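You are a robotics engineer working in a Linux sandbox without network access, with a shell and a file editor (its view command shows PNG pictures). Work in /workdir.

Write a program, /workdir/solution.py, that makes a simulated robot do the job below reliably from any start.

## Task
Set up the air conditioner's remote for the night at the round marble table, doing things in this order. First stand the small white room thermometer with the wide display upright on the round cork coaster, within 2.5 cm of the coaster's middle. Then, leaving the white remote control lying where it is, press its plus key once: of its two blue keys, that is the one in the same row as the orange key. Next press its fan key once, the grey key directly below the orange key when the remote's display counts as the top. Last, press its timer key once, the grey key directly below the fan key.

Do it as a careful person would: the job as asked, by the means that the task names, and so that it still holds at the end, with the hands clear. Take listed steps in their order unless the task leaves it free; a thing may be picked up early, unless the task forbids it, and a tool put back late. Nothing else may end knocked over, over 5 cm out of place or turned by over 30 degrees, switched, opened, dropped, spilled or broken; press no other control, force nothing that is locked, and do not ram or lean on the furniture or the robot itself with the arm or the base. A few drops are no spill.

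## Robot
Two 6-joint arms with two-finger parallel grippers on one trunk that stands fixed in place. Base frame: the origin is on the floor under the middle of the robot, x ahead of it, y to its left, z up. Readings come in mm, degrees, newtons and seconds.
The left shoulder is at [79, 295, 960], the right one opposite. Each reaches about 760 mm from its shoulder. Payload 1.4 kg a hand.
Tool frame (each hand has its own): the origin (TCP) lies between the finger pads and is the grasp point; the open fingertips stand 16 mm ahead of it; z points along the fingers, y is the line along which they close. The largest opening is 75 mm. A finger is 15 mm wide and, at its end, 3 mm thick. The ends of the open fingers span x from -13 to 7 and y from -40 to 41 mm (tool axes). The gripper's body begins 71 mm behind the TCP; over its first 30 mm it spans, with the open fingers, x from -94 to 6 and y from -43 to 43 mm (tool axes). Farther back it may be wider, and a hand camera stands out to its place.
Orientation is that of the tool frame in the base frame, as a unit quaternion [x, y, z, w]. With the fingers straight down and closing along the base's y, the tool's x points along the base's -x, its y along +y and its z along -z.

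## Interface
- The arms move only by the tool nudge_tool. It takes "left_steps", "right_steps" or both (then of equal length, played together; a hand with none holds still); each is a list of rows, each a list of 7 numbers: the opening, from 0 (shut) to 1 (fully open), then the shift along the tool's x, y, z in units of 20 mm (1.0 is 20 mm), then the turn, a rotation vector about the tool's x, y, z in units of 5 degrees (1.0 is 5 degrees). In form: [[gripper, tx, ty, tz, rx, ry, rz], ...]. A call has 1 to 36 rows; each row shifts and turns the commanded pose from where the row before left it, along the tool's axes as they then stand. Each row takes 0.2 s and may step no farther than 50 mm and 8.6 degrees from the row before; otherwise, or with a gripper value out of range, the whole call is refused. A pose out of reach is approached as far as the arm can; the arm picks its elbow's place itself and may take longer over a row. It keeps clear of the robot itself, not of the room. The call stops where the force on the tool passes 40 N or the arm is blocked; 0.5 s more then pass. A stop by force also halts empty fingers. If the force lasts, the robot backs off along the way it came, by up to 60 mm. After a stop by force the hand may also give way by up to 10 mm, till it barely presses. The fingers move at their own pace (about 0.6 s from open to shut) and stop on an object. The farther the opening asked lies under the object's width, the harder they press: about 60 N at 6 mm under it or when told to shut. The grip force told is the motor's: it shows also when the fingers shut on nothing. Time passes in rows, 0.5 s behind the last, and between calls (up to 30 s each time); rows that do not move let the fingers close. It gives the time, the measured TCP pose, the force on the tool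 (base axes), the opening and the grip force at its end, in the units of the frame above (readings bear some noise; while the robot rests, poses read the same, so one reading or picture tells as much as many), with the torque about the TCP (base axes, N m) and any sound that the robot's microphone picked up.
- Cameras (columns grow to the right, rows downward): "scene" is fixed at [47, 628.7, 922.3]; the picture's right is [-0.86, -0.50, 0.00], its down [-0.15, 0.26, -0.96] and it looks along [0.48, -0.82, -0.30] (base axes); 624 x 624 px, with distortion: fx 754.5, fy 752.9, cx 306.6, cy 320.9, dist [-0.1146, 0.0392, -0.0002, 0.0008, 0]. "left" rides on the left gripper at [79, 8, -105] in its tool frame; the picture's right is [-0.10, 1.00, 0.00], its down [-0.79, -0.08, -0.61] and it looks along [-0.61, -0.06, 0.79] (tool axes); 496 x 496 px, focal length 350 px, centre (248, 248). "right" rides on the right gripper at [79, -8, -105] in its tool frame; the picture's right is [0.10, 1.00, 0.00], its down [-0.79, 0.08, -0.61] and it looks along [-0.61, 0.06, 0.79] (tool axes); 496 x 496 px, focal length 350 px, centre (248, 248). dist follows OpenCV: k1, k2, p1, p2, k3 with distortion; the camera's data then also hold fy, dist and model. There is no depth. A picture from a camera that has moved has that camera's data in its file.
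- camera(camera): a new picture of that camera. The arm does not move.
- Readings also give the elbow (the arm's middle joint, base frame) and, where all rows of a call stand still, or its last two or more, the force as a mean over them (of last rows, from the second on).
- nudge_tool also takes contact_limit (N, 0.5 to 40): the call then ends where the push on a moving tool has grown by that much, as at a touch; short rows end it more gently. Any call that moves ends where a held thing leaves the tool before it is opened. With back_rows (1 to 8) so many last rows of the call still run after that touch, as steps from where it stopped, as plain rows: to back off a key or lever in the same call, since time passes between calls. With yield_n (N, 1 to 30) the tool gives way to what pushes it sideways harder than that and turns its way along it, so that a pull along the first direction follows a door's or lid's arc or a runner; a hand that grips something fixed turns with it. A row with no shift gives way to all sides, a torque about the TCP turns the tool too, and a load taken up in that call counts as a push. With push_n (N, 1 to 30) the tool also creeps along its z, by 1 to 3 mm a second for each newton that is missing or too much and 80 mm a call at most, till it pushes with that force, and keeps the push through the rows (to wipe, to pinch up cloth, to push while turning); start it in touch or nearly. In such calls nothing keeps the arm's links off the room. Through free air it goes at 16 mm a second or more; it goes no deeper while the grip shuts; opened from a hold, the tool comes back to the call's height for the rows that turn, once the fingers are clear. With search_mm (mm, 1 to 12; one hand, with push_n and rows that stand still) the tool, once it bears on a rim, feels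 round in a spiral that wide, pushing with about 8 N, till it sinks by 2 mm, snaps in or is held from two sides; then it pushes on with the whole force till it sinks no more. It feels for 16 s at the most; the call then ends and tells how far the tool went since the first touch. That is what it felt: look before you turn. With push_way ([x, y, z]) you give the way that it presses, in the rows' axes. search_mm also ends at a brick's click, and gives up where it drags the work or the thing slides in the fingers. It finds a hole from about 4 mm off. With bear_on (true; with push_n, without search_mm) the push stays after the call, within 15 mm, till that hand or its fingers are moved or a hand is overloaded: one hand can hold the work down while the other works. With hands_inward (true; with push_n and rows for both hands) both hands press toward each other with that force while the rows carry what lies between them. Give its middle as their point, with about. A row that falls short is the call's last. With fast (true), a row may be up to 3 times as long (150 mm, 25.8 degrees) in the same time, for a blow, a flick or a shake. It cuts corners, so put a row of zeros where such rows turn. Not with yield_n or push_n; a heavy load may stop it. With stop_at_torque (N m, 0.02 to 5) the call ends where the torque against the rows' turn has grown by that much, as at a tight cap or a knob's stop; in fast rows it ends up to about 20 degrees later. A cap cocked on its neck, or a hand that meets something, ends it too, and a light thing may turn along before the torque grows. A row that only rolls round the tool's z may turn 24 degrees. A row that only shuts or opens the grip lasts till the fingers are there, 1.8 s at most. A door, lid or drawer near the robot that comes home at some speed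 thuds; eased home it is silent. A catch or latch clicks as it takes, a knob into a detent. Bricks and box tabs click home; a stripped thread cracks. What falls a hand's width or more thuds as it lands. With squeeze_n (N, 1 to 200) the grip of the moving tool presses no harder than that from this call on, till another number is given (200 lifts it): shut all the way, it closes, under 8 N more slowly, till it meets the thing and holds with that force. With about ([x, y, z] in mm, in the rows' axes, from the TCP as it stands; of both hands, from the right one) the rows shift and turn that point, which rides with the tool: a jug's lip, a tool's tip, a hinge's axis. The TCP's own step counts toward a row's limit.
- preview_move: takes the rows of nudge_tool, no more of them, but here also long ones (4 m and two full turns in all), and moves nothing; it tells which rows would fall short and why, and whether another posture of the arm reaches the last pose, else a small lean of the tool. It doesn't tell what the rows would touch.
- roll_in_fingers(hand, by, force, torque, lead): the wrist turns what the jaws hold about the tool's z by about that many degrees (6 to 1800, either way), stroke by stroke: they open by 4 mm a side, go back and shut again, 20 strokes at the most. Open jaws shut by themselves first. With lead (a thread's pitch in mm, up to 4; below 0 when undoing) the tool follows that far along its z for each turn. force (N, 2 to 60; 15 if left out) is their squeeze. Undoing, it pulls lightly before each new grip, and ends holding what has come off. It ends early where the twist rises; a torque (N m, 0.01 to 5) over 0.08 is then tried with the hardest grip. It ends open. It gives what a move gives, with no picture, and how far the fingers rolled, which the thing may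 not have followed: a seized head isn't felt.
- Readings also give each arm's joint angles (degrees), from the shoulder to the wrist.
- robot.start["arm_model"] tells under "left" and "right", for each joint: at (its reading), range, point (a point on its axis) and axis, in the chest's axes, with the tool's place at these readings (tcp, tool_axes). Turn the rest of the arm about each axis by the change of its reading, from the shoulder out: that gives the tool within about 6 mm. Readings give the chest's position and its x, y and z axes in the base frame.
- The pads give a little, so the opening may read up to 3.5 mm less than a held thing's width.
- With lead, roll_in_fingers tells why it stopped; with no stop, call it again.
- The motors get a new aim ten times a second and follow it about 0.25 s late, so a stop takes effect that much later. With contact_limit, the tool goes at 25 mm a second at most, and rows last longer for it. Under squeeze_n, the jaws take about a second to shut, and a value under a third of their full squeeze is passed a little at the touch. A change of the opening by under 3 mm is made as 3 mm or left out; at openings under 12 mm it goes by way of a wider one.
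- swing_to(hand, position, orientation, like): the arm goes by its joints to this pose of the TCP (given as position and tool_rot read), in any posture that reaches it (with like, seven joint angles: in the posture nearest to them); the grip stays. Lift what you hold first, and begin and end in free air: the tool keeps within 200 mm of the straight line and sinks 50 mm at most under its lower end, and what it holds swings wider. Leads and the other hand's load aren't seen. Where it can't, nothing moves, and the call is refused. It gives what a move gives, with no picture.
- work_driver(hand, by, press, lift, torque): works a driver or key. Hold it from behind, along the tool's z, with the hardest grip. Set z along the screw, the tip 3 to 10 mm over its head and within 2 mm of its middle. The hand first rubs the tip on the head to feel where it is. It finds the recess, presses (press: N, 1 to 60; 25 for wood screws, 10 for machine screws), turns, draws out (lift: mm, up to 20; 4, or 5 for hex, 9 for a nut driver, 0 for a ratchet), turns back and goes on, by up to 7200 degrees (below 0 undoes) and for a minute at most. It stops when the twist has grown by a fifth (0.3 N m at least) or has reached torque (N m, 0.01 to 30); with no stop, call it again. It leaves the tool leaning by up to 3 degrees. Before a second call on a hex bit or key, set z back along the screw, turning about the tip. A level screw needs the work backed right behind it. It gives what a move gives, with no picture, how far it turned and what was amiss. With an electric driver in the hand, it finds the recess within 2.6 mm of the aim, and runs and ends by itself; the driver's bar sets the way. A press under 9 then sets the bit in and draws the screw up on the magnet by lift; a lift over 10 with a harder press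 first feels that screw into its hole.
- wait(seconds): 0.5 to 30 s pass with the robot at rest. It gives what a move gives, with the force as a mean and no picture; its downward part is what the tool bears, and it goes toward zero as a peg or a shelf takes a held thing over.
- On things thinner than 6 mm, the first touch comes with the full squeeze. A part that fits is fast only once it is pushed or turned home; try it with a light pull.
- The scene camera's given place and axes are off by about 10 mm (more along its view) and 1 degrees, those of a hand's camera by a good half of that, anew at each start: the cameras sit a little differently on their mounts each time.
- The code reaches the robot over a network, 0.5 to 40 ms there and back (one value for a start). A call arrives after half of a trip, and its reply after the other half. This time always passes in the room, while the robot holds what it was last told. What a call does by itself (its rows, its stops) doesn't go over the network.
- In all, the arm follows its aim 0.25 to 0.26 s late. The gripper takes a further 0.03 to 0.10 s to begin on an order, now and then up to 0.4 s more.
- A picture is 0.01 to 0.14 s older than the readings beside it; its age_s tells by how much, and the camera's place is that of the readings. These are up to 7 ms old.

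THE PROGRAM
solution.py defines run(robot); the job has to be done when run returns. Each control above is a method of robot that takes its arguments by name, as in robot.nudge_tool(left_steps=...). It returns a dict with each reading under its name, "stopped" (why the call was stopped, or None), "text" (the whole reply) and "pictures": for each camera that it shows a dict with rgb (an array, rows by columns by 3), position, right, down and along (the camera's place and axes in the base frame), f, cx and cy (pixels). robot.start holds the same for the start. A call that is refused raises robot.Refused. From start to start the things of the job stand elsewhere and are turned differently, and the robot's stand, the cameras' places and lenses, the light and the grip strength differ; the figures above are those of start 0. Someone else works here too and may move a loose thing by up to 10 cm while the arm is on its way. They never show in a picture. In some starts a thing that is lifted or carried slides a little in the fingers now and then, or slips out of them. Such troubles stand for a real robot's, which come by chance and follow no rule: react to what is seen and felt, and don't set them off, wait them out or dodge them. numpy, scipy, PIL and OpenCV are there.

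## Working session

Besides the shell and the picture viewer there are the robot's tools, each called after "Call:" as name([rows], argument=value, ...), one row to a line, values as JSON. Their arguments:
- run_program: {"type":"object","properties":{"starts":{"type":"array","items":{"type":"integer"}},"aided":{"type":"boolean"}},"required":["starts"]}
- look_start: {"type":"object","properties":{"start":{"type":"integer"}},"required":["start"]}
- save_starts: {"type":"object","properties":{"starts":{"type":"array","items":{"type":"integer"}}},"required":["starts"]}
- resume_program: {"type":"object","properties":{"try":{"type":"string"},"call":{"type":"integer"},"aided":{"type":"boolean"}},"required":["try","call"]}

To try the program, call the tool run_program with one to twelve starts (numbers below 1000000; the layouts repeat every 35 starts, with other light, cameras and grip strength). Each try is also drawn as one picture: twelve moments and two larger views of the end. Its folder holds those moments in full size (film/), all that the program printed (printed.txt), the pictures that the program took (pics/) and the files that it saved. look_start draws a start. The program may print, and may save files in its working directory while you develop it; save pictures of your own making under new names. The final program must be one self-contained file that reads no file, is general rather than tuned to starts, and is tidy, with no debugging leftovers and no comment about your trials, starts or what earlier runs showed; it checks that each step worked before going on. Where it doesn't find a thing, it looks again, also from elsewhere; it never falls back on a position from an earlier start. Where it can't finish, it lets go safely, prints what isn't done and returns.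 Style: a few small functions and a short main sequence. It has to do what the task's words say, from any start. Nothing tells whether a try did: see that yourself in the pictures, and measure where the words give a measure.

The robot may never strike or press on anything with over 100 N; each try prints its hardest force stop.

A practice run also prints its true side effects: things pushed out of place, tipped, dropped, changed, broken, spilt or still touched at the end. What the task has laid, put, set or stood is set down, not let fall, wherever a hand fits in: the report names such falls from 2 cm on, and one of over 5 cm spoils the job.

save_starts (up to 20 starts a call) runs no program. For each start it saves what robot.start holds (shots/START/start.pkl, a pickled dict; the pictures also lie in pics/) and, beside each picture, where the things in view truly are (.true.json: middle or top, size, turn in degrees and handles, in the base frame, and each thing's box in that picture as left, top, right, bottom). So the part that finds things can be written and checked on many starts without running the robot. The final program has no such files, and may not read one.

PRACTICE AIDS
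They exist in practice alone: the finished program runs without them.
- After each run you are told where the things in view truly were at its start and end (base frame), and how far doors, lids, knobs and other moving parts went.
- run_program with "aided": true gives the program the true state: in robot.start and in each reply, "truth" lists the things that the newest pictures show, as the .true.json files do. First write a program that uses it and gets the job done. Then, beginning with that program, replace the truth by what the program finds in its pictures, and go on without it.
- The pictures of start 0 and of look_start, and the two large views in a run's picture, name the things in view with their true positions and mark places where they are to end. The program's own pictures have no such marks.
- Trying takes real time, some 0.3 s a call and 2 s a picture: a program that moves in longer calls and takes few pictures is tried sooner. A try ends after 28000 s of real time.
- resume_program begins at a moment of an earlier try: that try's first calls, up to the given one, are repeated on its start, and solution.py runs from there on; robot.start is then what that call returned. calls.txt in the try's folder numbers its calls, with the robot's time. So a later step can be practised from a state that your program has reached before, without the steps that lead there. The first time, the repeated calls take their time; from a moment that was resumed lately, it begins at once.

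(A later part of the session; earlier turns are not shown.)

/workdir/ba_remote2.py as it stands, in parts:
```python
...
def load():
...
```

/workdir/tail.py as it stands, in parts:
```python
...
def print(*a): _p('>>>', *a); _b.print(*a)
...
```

```bash
cd /workdir && cat > st5.py <<'E'
import json,glob,sys,numpy as np,collections
D=[]
for f in sorted(sum((glob.glob(f'runs/{r}_*/res.json') for r in sys.argv[1:]),[])):
    a=json.load(open(f)); d=[p for p in a if 'n' in p]
    for p,q in zip(d,d[1:]+d[-1:]): p['drift']=float(np.hypot(q['rx']-p['rx'],q['ry']-p['ry']))
    print(f.split('/')[1][9:],dict(collections.Counter((p['down'],p['n']-p['down']) for p in d)),collections.Counter(p['trouble'][:25] for p in a if 'trouble' in p))
    D+=d
g=lambda k:np.array([p[k] for p in D])
dn,up,no=g('down')>1,g('n')>g('down'),g('down')==0
print('down-double/up-double/none')
for k in ('w','e','wu','eu','up','speed','depth','true_lean','el','mx'):
    if k not in D[0]: continue
    x=g(k); q=np.quantile(x,np.linspace(0,1,6)); b=np.clip(np.searchsorted(q,x)-1,0,4)
    print(f'{k:9}',' '.join(f'[{q[i]:.2f}] {dn[b==i].sum()}/{up[b==i].sum()}/{no[b==i].sum()}' for i in range(5)),f'[{q[-1]:.2f}]')
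E
python3 st5.py 029
```

```text
118 {(1, 0): 229, (1, 1): 34, (0, 0): 4, (2, 0): 2, (1, 2): 1} Counter()
124 {(1, 1): 67, (1, 0): 196, (2, 0): 2, (2, 1): 3, (1, 2): 2} Counter()
50 {(1, 0): 195, (1, 1): 71, (2, 0): 3, (2, 1): 1} Counter()
59 {(1, 0): 256, (2, 0): 2, (1, 1): 12} Counter()
94 {(1, 0): 249, (1, 1): 19, (2, 0): 1, (0, 0): 1} Counter()
down-double/up-double/none
w         [0.10] 1/57/0 [0.25] 2/40/1 [0.40] 4/42/2 [0.54] 2/35/2 [0.68] 5/36/0 [0.80]
e         [0.10] 2/52/0 [0.21] 1/45/1 [0.31] 2/42/3 [0.42] 4/38/1 [0.54] 5/33/0 [0.65]
wu        [-0.10] 2/0/1 [0.27] 1/10/0 [0.64] 4/26/3 [0.96] 1/68/0 [1.29] 6/106/1 [1.60]
eu        [-0.10] 2/47/1 [0.10] 2/57/1 [0.30] 6/50/2 [0.49] 1/37/0 [0.70] 3/19/1 [0.90]
up        [5.00] 4/47/1 [6.89] 3/43/1 [8.77] 2/40/0 [10.65] 3/42/2 [12.70] 2/38/1 [15.00]
speed     [2.00] 3/35/0 [2.19] 0/34/2 [2.40] 5/54/0 [2.59] 1/45/2 [2.79] 5/42/1 [3.00]
depth     [12.01] 5/41/1 [12.39] 3/41/1 [12.80] 1/47/0 [13.22] 3/39/1 [13.59] 2/42/2 [14.00]
true_lean [20.01] 3/81/1 [26.18] 3/68/2 [28.56] 5/37/1 [31.04] 1/12/0 [33.46] 2/12/1 [38.75]
el        [55.60] 0/18/0 [70.70] 2/15/1 [81.30] 2/58/3 [90.40] 3/54/1 [96.70] 7/65/0 [110.30]
mx        [-1.97] 3/46/1 [0.21] 1/39/0 [0.75] 3/37/1 [1.16] 3/45/1 [1.59] 4/43/2 [2.50]
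```

```bash
cd /workdir; ls; cat build.sh; cat steps.py
```

```text
ba_remote.pkl
ba_remote.py
ba_remote2.py
ba_th.py
build.sh
cal1.py
cal2.py
cal3.py
cal4.py
core.py
dbg.py
disp.py
exp1.py
exp10.py
exp11.py
exp12.py
exp13.py
exp14.py
exp2.py
exp3.py
exp4.py
exp5.py
exp6.py
exp7.py
exp8.py
exp9.py
explib.py
fcand.pkl
fing.pkl
fingres.pkl
frows.pkl
gate.pkl
hand.py
hand_019.py
hand_025.py
kin.py
lg.sh
mont.py
mp.py
ov.py
pics
res.py
runs
shots
solution.py
st.py
st2.py
st3.py
st4.py
st5.py
start0
steps.py
steps_019.py
steps_025.py
steps_old.py
summ.py
t_clear.py
t_dbg.py
t_det.py
t_fing.py
t_fing2.py
t_fing3.py
t_fing4.py
t_fing5.py
t_fing6.py
t_g.py
t_gate.py
t_gate2.py
t_hold.py
t_rem.py
t_sv.py
t_tab.py
t_th.py
t_tr.py
tail.py
vis.py
vis_019.py
vis_025.py
vis_old.py
vw.py
cat vis.py hand.py steps.py > core.py; cat core.py tail.py > solution.py; python3 -c "import solution"


def aim(direction, lean):
    """Tool axes with the fingers down, leaning by so many degrees toward a compass direction."""
    return turn(UP, direction) @ turn((0, 1, 0), 180 - lean)


def lift(hand):
    """Raise the hand clear of everything on the table, slanting forward if the robot's body is in the way."""
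    for slant in (0, 0.5, 1.5):
        gap = TABLE_Z + 150 - hand.pose.at[2]
        if gap > 15:
            with suppress(Trouble):
                hand.move(hand.pose.at + gap * np.array([slant, 0, 1]), step=20)


def perch(hand, radius, direction, lean):
    """Go to a place high over the table, so far from the shoulder, or as near to it as the arm gets."""
    lift(hand)
    with suppress(Trouble):
        hand.move(hand.shoulder + radius * flat(direction) + 290 * UP, aim(direction, lean))


def park(hand):
    perch(hand, 330, 0, 0)


def survey(hand, models):
    """Look over the table from one place after another until all these things are found, the remote first."""
    outward = np.sign(hand.shoulder[1])
    found = {model.name: None for model in models}
    for radius, swing, lean in islice(hand.lookouts, 2 * len(LOOKOUTS)):
        middle = -30 * outward if hand.table is None else heading(hand.table - hand.shoulder)
        perch(hand, radius, middle + swing * outward, lean)
        view = hand.look()
        hand.find_table(view)
        for model in models:
            if hand.table is not None and (model is REMOTE or found["remote"]):
                found[model.name] = locate(view, model, hand.table, MARBLE_RADIUS, 0.6) or found[model.name]
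            if found[model.name]:
                view.hide(REMOTE_BODY if model is REMOTE else model.parts, found[model.name])
        if all(found.values()) and hand.calibrated:
            break
    if not all(found.values()):
        raise Trouble("can't find the " + " or the ".join(name for name in found if not found[name]))
    return list(found.values())


def track(view, model, expected, leeway):
    """Find a thing again near where it was last seen."""
    pose = locate(view, model, expected.at, leeway, 0.35, expected)
    if pose is None:
        raise Trouble(f"the {model.name} is no longer where it was")
    return pose


# ---------------------------------------------------------------- the thermometer

GRIP_POINT = (-5.8, 0, 64)


def grip_pose(hand, thermometer, lean, skew, distance):
    """The tool's pose at some distance from taking the thermometer by its faces, coming along its edge."""
    edge, outward = thermometer.axes[:, 1], thermometer.at - hand.shoulder
    direction = heading(edge * np.sign(edge @ outward))
    direction += np.clip(heading(outward) - direction, -skew, skew)
    return Pose(placed(thermometer, GRIP_POINT) - distance * aim(direction, lean + 8)[:, 2], aim(direction, lean))


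def choose_grip(hand, thermometer, coaster):
    """A lean that will reach out to the coaster, if the arm can take the thermometer so; askew as a last resort."""
    wanted = np.interp(apart(coaster.at, hand.shoulder), (550, 640), (30, 50))
    for lean, skew in ((wanted, 0), (30, 0), (20, 0), (45, 12), (10, 0), (45, 24)):
        far, near = (grip_pose(hand, thermometer, lean, skew, distance) for distance in (128, -10))
        if hand.can_play(hand.rows_for(far.at - hand.pose.at, far.axes) + [np.r_[within(far, near).at / 20, 0, 0, 0]]):
            return lean, skew
    raise Trouble("the thermometer is out of reach")


def grasp(hand, thermometer, lean, skew):
    """Close in on the thermometer, looking at every stop, and take it."""
    stops = (128, 30, None, 40), (77, 15, None, 20), (32, 15, 3, 20), (4, 15, 2.5, 10)
    for distance, step, tolerance, leeway in stops:
        hand.move(*grip_pose(hand, thermometer, lean, skew, distance), step, tolerance)
        view = hand.look()
        thermometer = hand.level(view, track(view, THERMOMETER, thermometer, leeway))
    hand.set_grip(0.5)
    hand.set_grip(0)
    if not 14 < hand.opening < 26:
        raise Trouble("the fingers missed the thermometer")
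    face = hand.pose.axes[:, 1] * np.sign(hand.pose.axes[:, 1] @ thermometer.axes[:, 0])
    hand.load = within(hand.pose, Pose(thermometer.at, turn(UP, heading(face))))


def watch_load(hand):
    """Look how the thermometer now sits in the fingers; gives the view, with the thermometer masked out."""
    view = hand.look()
    expected = joined(hand.pose, hand.load)
    fits = [fit(view, THERMOMETER.parts, expected, expected, (8, 8, 8, 5, 5, 5), reach) for reach in (6, 32)]
    pose, match, _ = max(fits, key=lambda result: result.match)
    if hand.opening < 12 or match < 0.45:
        raise Trouble("the thermometer slipped")
    hand.load = within(hand.pose, pose)
    if within(pose, hand.pose).at[2] > 80:
        raise Trouble("the thermometer hangs too low in the fingers")
    view.hide(THERMOMETER.parts, pose)
    return view


def carry_to(hand, foot, direction=None, tolerance=None):
    """Bring the held thermometer's foot to a place, upright, with the hand pointing in that direction."""
    swing = 0 if direction is None else direction - heading(hand.pose.axes[:, 2])
    goal = Pose(foot, turn(UP, swing) @ upright(joined(hand.pose, hand.load)).axes)
    hand.move(*joined(goal, within(hand.load, ORIGIN)), step=14, tolerance=tolerance)
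    return watch_load(hand)


def foot_of(hand):
    return placed(hand.pose, hand.load.at)


def clear_of(remote, point):
    """The nearest place at which the carried thermometer keeps clear of the remote."""
    along = np.clip((point - remote.at) @ remote.axes[:, 0], -55, 55)
    away = (point - placed(remote, (along, 0, 0))) * (1, 1, 0)
    return point + away * max(0, 100 / np.linalg.norm(away) - 1)


def carry(hand, coaster, remote):
    """Carry the thermometer low over the table till the coaster lies just ahead; gives the view from there."""
    start = foot_of(hand) + 22 * UP
    carry_to(hand, start, tolerance=4)
    first, last = heading(hand.pose.axes[:, 2]), heading(coaster.at - hand.shoulder)
    end = np.r_[coaster.at[:2], TABLE_Z + 25] - 80 * flat(last)
    for share in (0.35, 0.7, 1):
        view = carry_to(hand, clear_of(remote, start + share * (end - start)), first + share * (last - first))
    return view


def centre(hand, view, coaster):
    """Bring the held thermometer just over the coaster's middle, coming lower as it gets nearer."""
    for _ in range(8):
        coaster = hand.level(view, upright(track(view, COASTER, coaster, 130)))
        foot, direction = foot_of(hand), heading(coaster.at - hand.shoulder)
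        goal = coaster.at - 3 * flat(direction)
        gap = apart(goal, foot)
        if gap < 6 and foot[2] < TABLE_Z + 16:
            return coaster
        goal += (foot - goal) * (1, 1, 0) * (0.3 if gap > 50 else 0) + UP * np.interp(gap, (10, 50), (12, 25))
        view = carry_to(hand, goal, direction, None if gap > 50 else 2.5)
    raise Trouble("the thermometer did not settle over the coaster")


def set_down(hand):
    """Go down in small steps till the hand lags behind them, as the thermometer bears on something."""
    top = hand.reading.at[2]
    hand.play([REST] * 3)
    for step in range(20):
        lag = 3 * step - (top - hand.reading.at[2])
        if hand.opening < 12 or lag > (6 if foot_of(hand)[2] < TABLE_Z + 16 else 15):
            return
        hand.move(hand.pose.at - 3 * UP)


def let_go(hand):
    """Put down whatever the hand holds, open it, and draw it back."""
    with suppress(Trouble):
        if hand.load:
            set_down(hand)
    hand.load = None
    with suppress(Trouble):
        if hand.grip < 1:
            hand.set_grip(0.45)
            hand.set_grip(1)
        if hand.pose.at[2] < TABLE_Z + 110:
            hand.move(hand.pose.at - 55 * flat(heading(hand.pose.axes[:, 2])) + 65 * UP, step=15)


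def stands_on(view, thermometer, coaster):
    thermometer = track(view, THERMOMETER, thermometer, 30)
    view.hide(THERMOMETER.parts, thermometer)
    return apart(thermometer.at, track(view, COASTER, coaster, 30).at) < 16


def stand_thermometer(hand):
    """Carry the thermometer over until it is seen standing free on the coaster."""
    for _ in range(7):
        remote, thermometer, coaster = survey(hand, [REMOTE, THERMOMETER, COASTER])
        if apart(thermometer.at, coaster.at) < 12:
            return
        try:
            grasp(hand, thermometer, *choose_grip(hand, thermometer, coaster))
            coaster = centre(hand, carry(hand, coaster, remote), coaster)
            thermometer = joined(hand.pose, hand.load)
            let_go(hand)
            if stands_on(hand.look(), thermometer, coaster):
                return
        except Trouble as trouble:
            print(f"Starting over: {trouble}.")
            let_go(hand)
    raise Trouble("the thermometer did not stay on the coaster")


# ---------------------------------------------------------------- the keys

# All three joints bear toward the key. One that gave way under it would make the fingertip hop and press twice.
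PUSH = SHOULDER + 0.2 * WRIST + 0.15 * ELBOW


def push_rows(hand, drop, step):
    """Rows that lower the fingertip by so much, or raise it, along the path of a push."""
    return hand.joint_rows(PUSH * drop / -hand.tip_way(PUSH)[2], int(abs(drop) / step) + 1)


def sight(hand, remote, key):
    """The fingertip's height over a key, and the level shift that brings the key into the path of a push."""
    way, offset = hand.tip_way(PUSH), placed(hand.pose, TIP) - placed(remote, KEYS[key])
    return offset[2], offset[2] * way / way[2] - offset


def hover(hand, remote, key):
    """Bring the fingertip down toward a key, correcting by what the camera sees at each stop."""
    target = placed(remote, KEYS[key])
    direction = heading(target - hand.shoulder)
    axes = aim(direction, np.interp(apart(target, hand.shoulder), (430, 570), (29, 43)))
    hand.move(target + 55 * UP + 55 * flat(direction) - axes @ TIP, axes)
    hand.play(hand.joint_rows(3 * ELBOW, 3))
    for goal in (28, 18, 10, 10, 10, 10, 10):
        remote = track(hand.look(), REMOTE, remote, 40 if goal > 20 else 15)
        height, shift = sight(hand, remote, key)
        if height < 4:
            break
        if height < 15 and np.linalg.norm(shift) < 2.5:
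            return remote, height
        hand.play(hand.tip_rows(shift, 6) + push_rows(hand, max(0, height - goal), 5))
    raise Trouble(f"the fingertip did not settle over the {key} key")


def press(hand, remote, key):
    """Press a key till it has clicked once; gives the remote's latest pose."""
    clicks, depth = hand.clicks, 13
    for _ in range(8):
        try:
            remote, height = hover(hand, remote or survey(hand, [REMOTE])[0], key)
            if hand.clicks == clicks:
                hand.play(push_rows(hand, height + depth, 2.5) + [REST] + push_rows(hand, -28 - depth, 12))
                depth += 1
        except Trouble as trouble:
            print(f"Starting over: {trouble}.")
            remote = None
        if hand.clicks > clicks + 1:
            print(f"Not done as asked: the {key} key clicked {hand.clicks - clicks} times.")
        if hand.clicks > clicks:
            return remote
    raise Trouble(f"the {key} key did not click")


def run(robot):
    left, right = Hand(robot, "left"), Hand(robot, "right")
    to_do = ["thermometer", "plus", "fan", "timer"]
    try:
        park(right)
        stand_thermometer(left)
        to_do.remove("thermometer")
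        park(left)
        remote, = survey(right, [REMOTE])
        right.set_grip(0)
        while to_do:
            remote = press(right, remote, to_do[0])
            to_do.pop(0)
    except (Trouble, robot.Refused) as trouble:
        print(f"Not done: {', '.join(to_do)}, because {trouble}.")
        let_go(left)
        park(left)
    park(right)
```

```bash
cd /workdir; cat hand.py; cat exp14.py; cat st5.py
```

```text
def colouring(view, model, pose):
    """How far the picture has the model's colours at this pose, from 0 to 1."""
    scores = []
    for material, probes in model.probes:
        pixels = view.project(placed(pose, probes))
        pixels = pixels[view.read(view.hidden, pixels, outside=1) == 0]
        scores.append(view.read(view.maps[material], pixels).mean() if len(pixels) else 0.7)
    return np.mean(scores)


def locate(view, model, middle, radius, least_score, expected=None):
    """Where the thing stands in this view, within a radius of some place; None if it isn't seen there."""
    poses = guesses(view, model, middle, radius, np.clip(radius / 10, 2.5, 5), 3 if expected else 6)
    if model is THERMOMETER:
        poses += [Pose(p.at - 12 * p.axes[:, 0], turn(UP, 180) @ p.axes) for p in poses]
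    wide = np.clip(16 * view.focal / np.linalg.norm(middle - view.camera.at), 16, 32)
    seeds = [(pose, wide) for pose in poses] + ([(upright(expected), reach) for reach in (6, wide)] if expected else [])
    best, best_rank = None, 0
    for guess, reach in seeds:
        pose, match, seen = fit(view, model.parts, guess, guess, (30, 30, 5, 2, 2, 20), reach)
        score = match * colouring(view, model, pose) * min(1, 2 * seen)
        rank = score * seen ** 0.3 * pose.axes[2, 2] ** 25
        if score > least_score and apart(pose.at, middle) < radius and rank > best_rank:
            best, best_rank = pose, rank
    return best


# ---------------------------------------------------------------- motion

SWIVEL, SHOULDER, ELBOW, WRIST = np.eye(7)[[0, 1, 3, 4]]
TIP = (6, 0, 16)
REST = np.zeros(6)
# Places to look from: distance from the shoulder, outward swing from the table's middle, and the hand's lean.
LOOKOUTS = [(370, 5, 0), (330, 5, -15), (450, 5, 5), (370, 25, -5), (370, -18, -5), (440, 25, 10), (440, -18, 10)]


class Trouble(Exception):
    """A step did not go as planned."""


class Hand:
    """One arm. Its pose is the motors' reading, corrected by what its camera last saw."""

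    def __init__(self, robot, side):
        self.robot, self.side, self.grip, self.clicks = robot, side, 1.0, 0
        self.note(robot.start)
        self.arm = robot.start["arm_model"][side]
        self.shoulder = np.r_[self.arm["point"][0][:2], TABLE_Z]
        self.mount = within(self.reading, camera_pose(robot.start["pictures"][side]))
        self.finger_fit, self.always_dark = Fit(ORIGIN, 0, 0), 0
        self.error, self.table, self.load = ORIGIN, None, None
        self.lookouts = cycle(LOOKOUTS)
        self.look()

    def note(self, reply):
        self.reading = Pose(np.array(reply[self.side + "_position"]),
                            Rotation.from_quat(reply[self.side + "_tool_rot"]).as_matrix())
        self.opening, self.joints = reply[self.side + "_width"], np.array(reply[self.side + "_joint angles"])

    @property
    def pose(self):
        return Pose(self.reading.at + self.error.at, self.error.axes @ self.reading.axes)

    def steps(self, rows):
        return {self.side + "_steps": [[self.grip, *map(float, row)] for row in rows]}

    def can_play(self, rows):
        return "fall short" not in self.robot.preview_move(**self.steps(rows))["text"]

    def play(self, rows):
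        for first in range(0, len(rows), 36):
            reply = self.robot.nudge_tool(**self.steps(rows[first:first + 36]))
            self.note(reply)
            self.clicks += str(reply.get("heard")).count("click")
            if reply["stopped"]:
                raise Trouble(f"the {self.side} arm stopped: {reply['stopped']}")
            if "out of reach" in reply["text"]:
                raise Trouble(f"the {self.side} arm can't get there")

    def rows_for(self, shift, axes=None, step=30):
        """Rows that shift the tool in a straight line while turning it to these axes."""
        spin = np.zeros(3) if axes is None else Rotation.from_matrix(self.pose.axes.T @ axes).as_rotvec(degrees=True)
        count = int(np.ceil(max(1, np.linalg.norm(shift) / step, np.linalg.norm(spin) / min(8, step / 3))))
        return [np.r_[shift @ self.reading.axes @ turn(spin, i / count) / 20, spin / 5] / count for i in range(count)]

    def bent(self, changes):
        """The tool's pose in the chest's axes if the joints were turned by these angles."""
        pose = Pose(np.array(self.arm["tcp"]), np.array(self.arm["tool_axes"]).T)
        angles = self.joints + changes - self.arm["at"]
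        for point, axis, angle in reversed(list(zip(self.arm["point"], self.arm["axis"], angles))):
            pose = joined(Pose(point - turn(axis, angle) @ point, turn(axis, angle)), pose)
        return pose

    def joint_rows(self, changes, count):
        """Rows that turn the joints evenly by these angles."""
        poses = [self.bent(changes * share) for share in np.linspace(0, 1, count + 1)]
        steps = map(within, poses, poses[1:])
        return [np.r_[at / 20, Rotation.from_matrix(axes).as_rotvec(degrees=True) / 5] for at, axes in steps]

    def tip_way(self, joint):
        """How the fingertip moves for each degree of a joint's turn."""
        return placed(self.bent(joint / 2), TIP) - placed(self.bent(-joint / 2), TIP)

    def tip_rows(self, shift, step):
        """Rows that shift the fingertip with the elbow held still, as its stick and slip would shake the tip."""
        joints = np.array([SWIVEL, SHOULDER, WRIST])
        changes = shift @ np.linalg.inv([self.tip_way(joint) for joint in joints]) @ joints
        return self.joint_rows(changes, int(np.linalg.norm(shift) / step) + 1)

    def move(self, at, axes=None, step=30, tolerance=None):
        """Go straight to a pose; with a tolerance, make up for what the joints' friction leaves undone."""
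        for _ in range(6):
            self.play(self.rows_for(at - self.pose.at, axes, step) + [REST])
            if tolerance is None or np.linalg.norm(at - self.pose.at) < tolerance:
                return
            axes = None

    def set_grip(self, grip):
        self.grip = grip
        self.play([REST] * 3)

    @property
    def calibrated(self):
        return self.finger_fit.match > 0.48

    def calibrate(self, view):
        """Find how the camera sits on its mount: the open fingers are what stays dark from picture to picture."""
        view.maps["always dark"] = self.always_dark = np.minimum(self.always_dark, view.maps["dark"])
        view.camera, tips = self.mount, fingers(self.opening, [FINGERTIP])
        for x, y in product(range(-16, 17, 8), repeat=2):
            result = fit(view, tips, Pose(np.array([x, y, 0]), np.eye(3)), ORIGIN, (6, 6, 6, 0.3, 0.3, 0.3), 14)
            if result.match > self.finger_fit.match:
                self.finger_fit = result

    def look(self):
        """A new view, with the gripper masked out."""
        view = View(self.robot.camera(camera=self.side)["pictures"][self.side])
        self.reading = joined(view.camera, within(self.mount, ORIGIN))
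        if self.opening > 74 and not self.calibrated:
            self.calibrate(view)
        view.camera = within(self.finger_fit.pose, self.mount)
        view.hide(fingers(self.opening, [FINGERTIP, FINGER_ROOT]), ORIGIN)
        view.hidden[int(view.project(np.array([6, 0, -55]))[1]):] = 1
        view.camera = joined(self.pose, view.camera)
        return view

    def level(self, view, seen):
        """Correct the hand's pose and its view, given that a thing seen at this pose stands flat on the table."""
        camera, thing = within(self.pose, view.camera), within(self.pose, seen)
        tilt = Rotation.align_vectors([UP], [seen.axes[:, 2]])[0].as_matrix()
        self.error = Pose(self.error.at, tilt @ self.error.axes)
        self.error = Pose(self.error.at + UP * (TABLE_Z - placed(self.pose, thing.at)[2]), self.error.axes)
        view.camera = joined(self.pose, camera)
        return joined(self.pose, thing)

    def find_table(self, view):
        """Find the marble's rim, which gives the table's middle and a level for the hand."""
        if self.table is None:
            guess, slack = guesses(view, TABLE, np.r_[self.pose.at[:2], TABLE_Z], 400, 10, 1)[0], (40, 40, 8, 4, 4, 0.1)
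        else:
            guess, slack = Pose(self.table, np.eye(3)), (15, 15, 8, 2.5, 2.5, 0.1)
        table, match, seen = fit(view, TABLE.parts, guess, guess, slack, 32)
        if match > 0.5 and seen > 0.1:
            self.table = self.level(view, table).at

import json
def _run(robot):
    global PUSH
    rng = np.random.default_rng(int(abs(robot.start['right_position'][0] * 100)))
    hand = Hand(robot, "right")
    hand.look()
    remote, = survey(hand, [REMOTE])
    hand.set_grip(0)
    out = []
    for n in range(270):
        key = ('plus', 'fan', 'timer')[n % 3]
        P = dict(lean=np.interp(apart(placed(remote, KEYS[key]), hand.shoulder), (430, 570), (29, 43)) + rng.uniform(-3, 3), w=rng.uniform(0.1, .8), e=rng.uniform(0.1, .65), wu=rng.uniform(-.1, 1.6), eu=rng.uniform(-.1, .9), speed=rng.uniform(2, 3), depth=rng.uniform(12, 14), up=rng.uniform(5, 15), hold=1, key=key)
        PUSH = SHOULDER + P['w'] * WRIST + P['e'] * ELBOW
        target = placed(remote, KEYS[key]); direction = heading(target - hand.shoulder)
        axes = aim(direction, P['lean'])
        try:
            c0 = hand.clicks
            hand.move(target + 55 * UP + 55 * flat(direction) - axes @ TIP, axes)
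            hand.play(hand.joint_rows(3 * ELBOW, 3))
            for i, goal in enumerate((28, 18, 10, 10, 10, 10, 10)):
                if i == 2 or n < 3: remote = track(hand.look(), REMOTE, remote, 40)
                height, shift = _sight(hand, remote, key)
                if height < 4: raise Trouble('low')
                if height < 15 and np.linalg.norm(shift) < 2.5: break
                hand.play(hand.tip_rows(shift, 6) + push_rows(hand, max(0, height - goal), 5))
            else: raise Trouble('unsettled')
            c1 = hand.clicks; way = hand.tip_way(PUSH); sh = shift @ turn(UP, direction)
            P.update(el=hand.joints[3], true_lean=np.degrees(np.arccos(-hand.pose.axes[2, 2])), back=np.linalg.norm(way[:2] / way[2]), height=height, mx=sh[0], my=sh[1], stops=i, r=apart(target, hand.shoulder), rx=remote.at[0], ry=remote.at[1])
            J = SHOULDER + P['wu'] * WRIST + P['eu'] * ELBOW
            up = hand.joint_rows(J * 36 / hand.tip_way(J)[2], int(36 / P['up']) + 1); t0, j0 = placed(hand.pose, TIP), hand.joints
            hand.play(push_rows(hand, height + P['depth'], P['speed']))
            d = (placed(hand.pose, TIP) - t0) @ turn(UP, direction); dj = hand.joints - j0; F = np.array(_LOG[-1]['right_force']) @ turn(UP, direction)
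            P.update(down=hand.clicks - c1, dx=d[0], dy=d[1], dz=d[2], js=dj[1], je=dj[3], jw=dj[4], fx=F[0], fz=F[2], cmd=(height + P['depth']) / -way[2])
            hand.play(up)
            P.update(n=hand.clicks - c1, early=c1 - c0)
        except (Trouble, robot.Refused) as t:
            P['trouble'] = str(t)
            with suppress(Trouble): hand.move(hand.pose.at + 30 * UP)
        out.append({k: (v if isinstance(v, (str, int)) else float(v)) for k, v in P.items()})
        _LOOKS.clear(); del _LOG[:-8]; _TXT.clear()
    json.dump(out, open('res.json', 'w'))
    _LOG.clear()
import json,glob,sys,numpy as np,collections
D=[]
for f in sorted(sum((glob.glob(f'runs/{r}_*/res.json') for r in sys.argv[1:]),[])):
    a=json.load(open(f)); d=[p for p in a if 'n' in p]
    for p,q in zip(d,d[1:]+d[-1:]): p['drift']=float(np.hypot(q['rx']-p['rx'],q['ry']-p['ry']))
    print(f.split('/')[1][9:],dict(collections.Counter((p['down'],p['n']-p['down']) for p in d)),collections.Counter(p['trouble'][:25] for p in a if 'trouble' in p))
    D+=d
g=lambda k:np.array([p[k] for p in D])
dn,up,no=g('down')>1,g('n')>g('down'),g('down')==0
print('down-double/up-double/none')
for k in ('w','e','wu','eu','up','speed','depth','true_lean','el','mx'):
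    if k not in D[0]: continue
    x=g(k); q=np.quantile(x,np.linspace(0,1,6)); b=np.clip(np.searchsorted(q,x)-1,0,4)
    print(f'{k:9}',' '.join(f'[{q[i]:.2f}] {dn[b==i].sum()}/{up[b==i].sum()}/{no[b==i].sum()}' for i in range(5)),f'[{q[-1]:.2f}]')
```

```bash
cd /workdir; sed -e "s/w=rng.uniform(0.1, .8), e=rng.uniform(0.1, .65), wu=rng.uniform(-.1, 1.6), eu=rng.uniform(-.1, .9)/w=rng.uniform(0.1, .3), e=rng.uniform(0.1, .25), wu=rng.uniform(-.5, .25), eu=rng.uniform(0, .7)/" exp14.py > exp15.py; grep -c "wu=rng.uniform(-.5" exp15.py; cat core.py tail.py exp15.py > solution.py; python3 -c "import solution"; cat tail.py; cat st4.py
```

```text
1


# ======== dev harness
import pickle as _pk, traceback as _tb
_run, _fit, _locate = run, fit, locate
_LOG, _LOOKS, _TXT = [], [], []
import builtins as _b
def _p(*a): _TXT.append(' '.join(map(str, a)))
def print(*a): _p('>>>', *a); _b.print(*a)
np.set_printoptions(suppress=True, precision=1, linewidth=200)
_look = Hand.look
def _l(self):
    before = dict(side=self.side, mount=tuple(self.mount), finger_fit=(tuple(self.finger_fit.pose), *self.finger_fit[1:]), error=tuple(self.error), table=self.table, opening=self.opening)
    v = _look(self)
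    import sys
    _LOOKS.append(dict(before, reply=_LOG[-1], where=sys._getframe(1).f_code.co_name, camera=tuple(v.camera), tool=tuple(self.pose), found={}))
    _p(f'  look{len(_LOOKS)-1} {self.side} {_LOOKS[-1]["where"]} tcp {self.pose.at} err {Rotation.from_matrix(self.error.axes).as_rotvec(degrees=True)[:2]} dz {self.error.at[2]:.1f} fing {self.finger_fit.pose.at} {self.finger_fit.match:.2f}')
    return v
Hand.look = _l
_F = {}; _R = []
def fit(view, parts, *a, **k):
    r = _fit(view, parts, *a, **k)
    import sys
    if parts is TABLE.parts: _p(f'     table {r.match:.2f}/{r.seen:.2f} at {r.pose.at} up {r.pose.axes[:2,2]*57.3}')
    if sys._getframe(1).f_code.co_name == 'watch_load' and a[-1] == 32:
        r0 = r; r = max(r, _R[-1], key=lambda q: q.match)
        _LOOKS[-1]['found']['thermometer'] = tuple(r.pose)
        _p(f'     held {r.match:.2f}/{r.seen:.2f} at {r.pose.at} up {r.pose.axes[:2,2]*57.3} moved {r.pose.at-a[1].at}')
        r = r0
    _R.append(r); return r
def locate(view, model, *a, **k):
    _R.clear(); p = _locate(view, model, *a, **k)
    if p is None: _p(f'     {model.name} NONE', [f'{r.match:.2f}/{r.seen:.2f}' for r in sorted(_R, key=lambda r: -r.match)[:3]])
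    else:
        r = [r for r in _R if r.pose is p]; _LOOKS[-1]['found'][model.name] = tuple(p); _LOOKS[-1]['camera'] = tuple(view.camera)
        _p(f'     {model.name}', f'{r[0].match:.2f}/{r[0].seen:.2f}' if r else '', f'at {p.at} yaw {heading(p.axes[:,0]):.1f} up {p.axes[:2,2]*57.3}')
    return p
class _Robot:
    def __init__(s, r): s.r = r; s.start = r.start; s.Refused = r.Refused
    def __getattr__(s, n):
        def call(**k):
            o = getattr(s.r, n)(**k); _LOG.append(o)
            if n == 'nudge_tool':
                side = 'left' if 'left_steps' in k else 'right'; rows = np.array(k[side + '_steps'])
                Rm = Rotation.from_quat(o[side + '_tool_rot']).as_matrix()
                _p(f'    mv {side[0]} n{len(rows)} ~{Rm @ rows[:,1:4].sum(0)*20} -> {np.array(o[side+"_position"])} F {o[side+"_force"]} w {o[side+"_width"]} el {o[side+"_joint angles"][3]:.0f} t {o["time"]}', o['stopped'] or '', 'HEARD ' + str(o['heard']) if 'heard' in o else '', {q: o[q] for q in o if not q.startswith(('left', 'right', 'chest')) and q not in ('head pan, tilt', 'time', 'text', 'stopped', 'pictures', 'truth', 'heard')} or '', ' | '.join(x for x in o['text'].split('\n') if x and not x.startswith(('left_', 'right_', 'chest', 'time', 'heard', 'head', 'truth', 'left joints', 'right joints')))[:400])
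            return o
        return call
def run(robot):
    try: _run(_Robot(robot))
    except Exception: print(_tb.format_exc())
    print('heard', ' '.join(str(o['heard'].count('click') or o['heard']) for o in _LOG if o.get('heard')), 'looks', len(_LOOKS))
    open('log.txt', 'w').write('\n'.join(_TXT))
    _pk.dump(dict(start=robot.start, looks=_LOOKS), open('looks.pkl', 'wb'))



_sight = sight
def sight(hand, remote, key):
    h, sh = _sight(hand, remote, key)
    _p('SIGHT', key, round(h, 1), sh @ turn(UP, heading(hand.pose.at - hand.shoulder)), 'lean', round(np.degrees(np.arccos(-hand.pose.axes[2, 2]))))
    return h, sh
_choose = choose_grip
def choose_grip(*a):
    l = _choose(*a); _p('LEAN', l); return l
_press = press
EXTRA = 0
def press(hand, remote, key):
    remote = _press(hand, remote, key)
    if key == 'timer' and EXTRA:
        n = len(_LOOKS)
        for k in ('plus', 'fan', 'timer') * EXTRA: remote = _press(hand, remote, k); del _LOOKS[n:]
    return remote
import json,glob,sys,numpy as np,collections
D=[]
for f in sorted(sum((glob.glob(f'runs/{r}_*/res.json') for r in sys.argv[1:]),[])):
    d=[p for p in json.load(open(f)) if 'n' in p]
    for p in d: p['run']=f.split('/')[1][9:]
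    print(d[0]['run'],dict(collections.Counter((p['down'],p['n']-p['down']) for p in d)),' '.join(f'{k} {np.mean([p[k] for p in d]):.1f}±{np.std([p[k] for p in d]):.1f}' for k in ('dx','dz','js','je','jw','cmd','fx','fz','el')))
    D+=d
for p in D:
    if p['n']!=1 or p['down']!=1: print(p['run'],p['key'],p['down'],p['n']-p['down'],' '.join(f'{k} {p[k]:.2f}' if k in 'we' else f'{k} {p[k]:.1f}' for k in 'true_lean el w e speed depth up height mx my dx dz js je jw fz'.split()))
```

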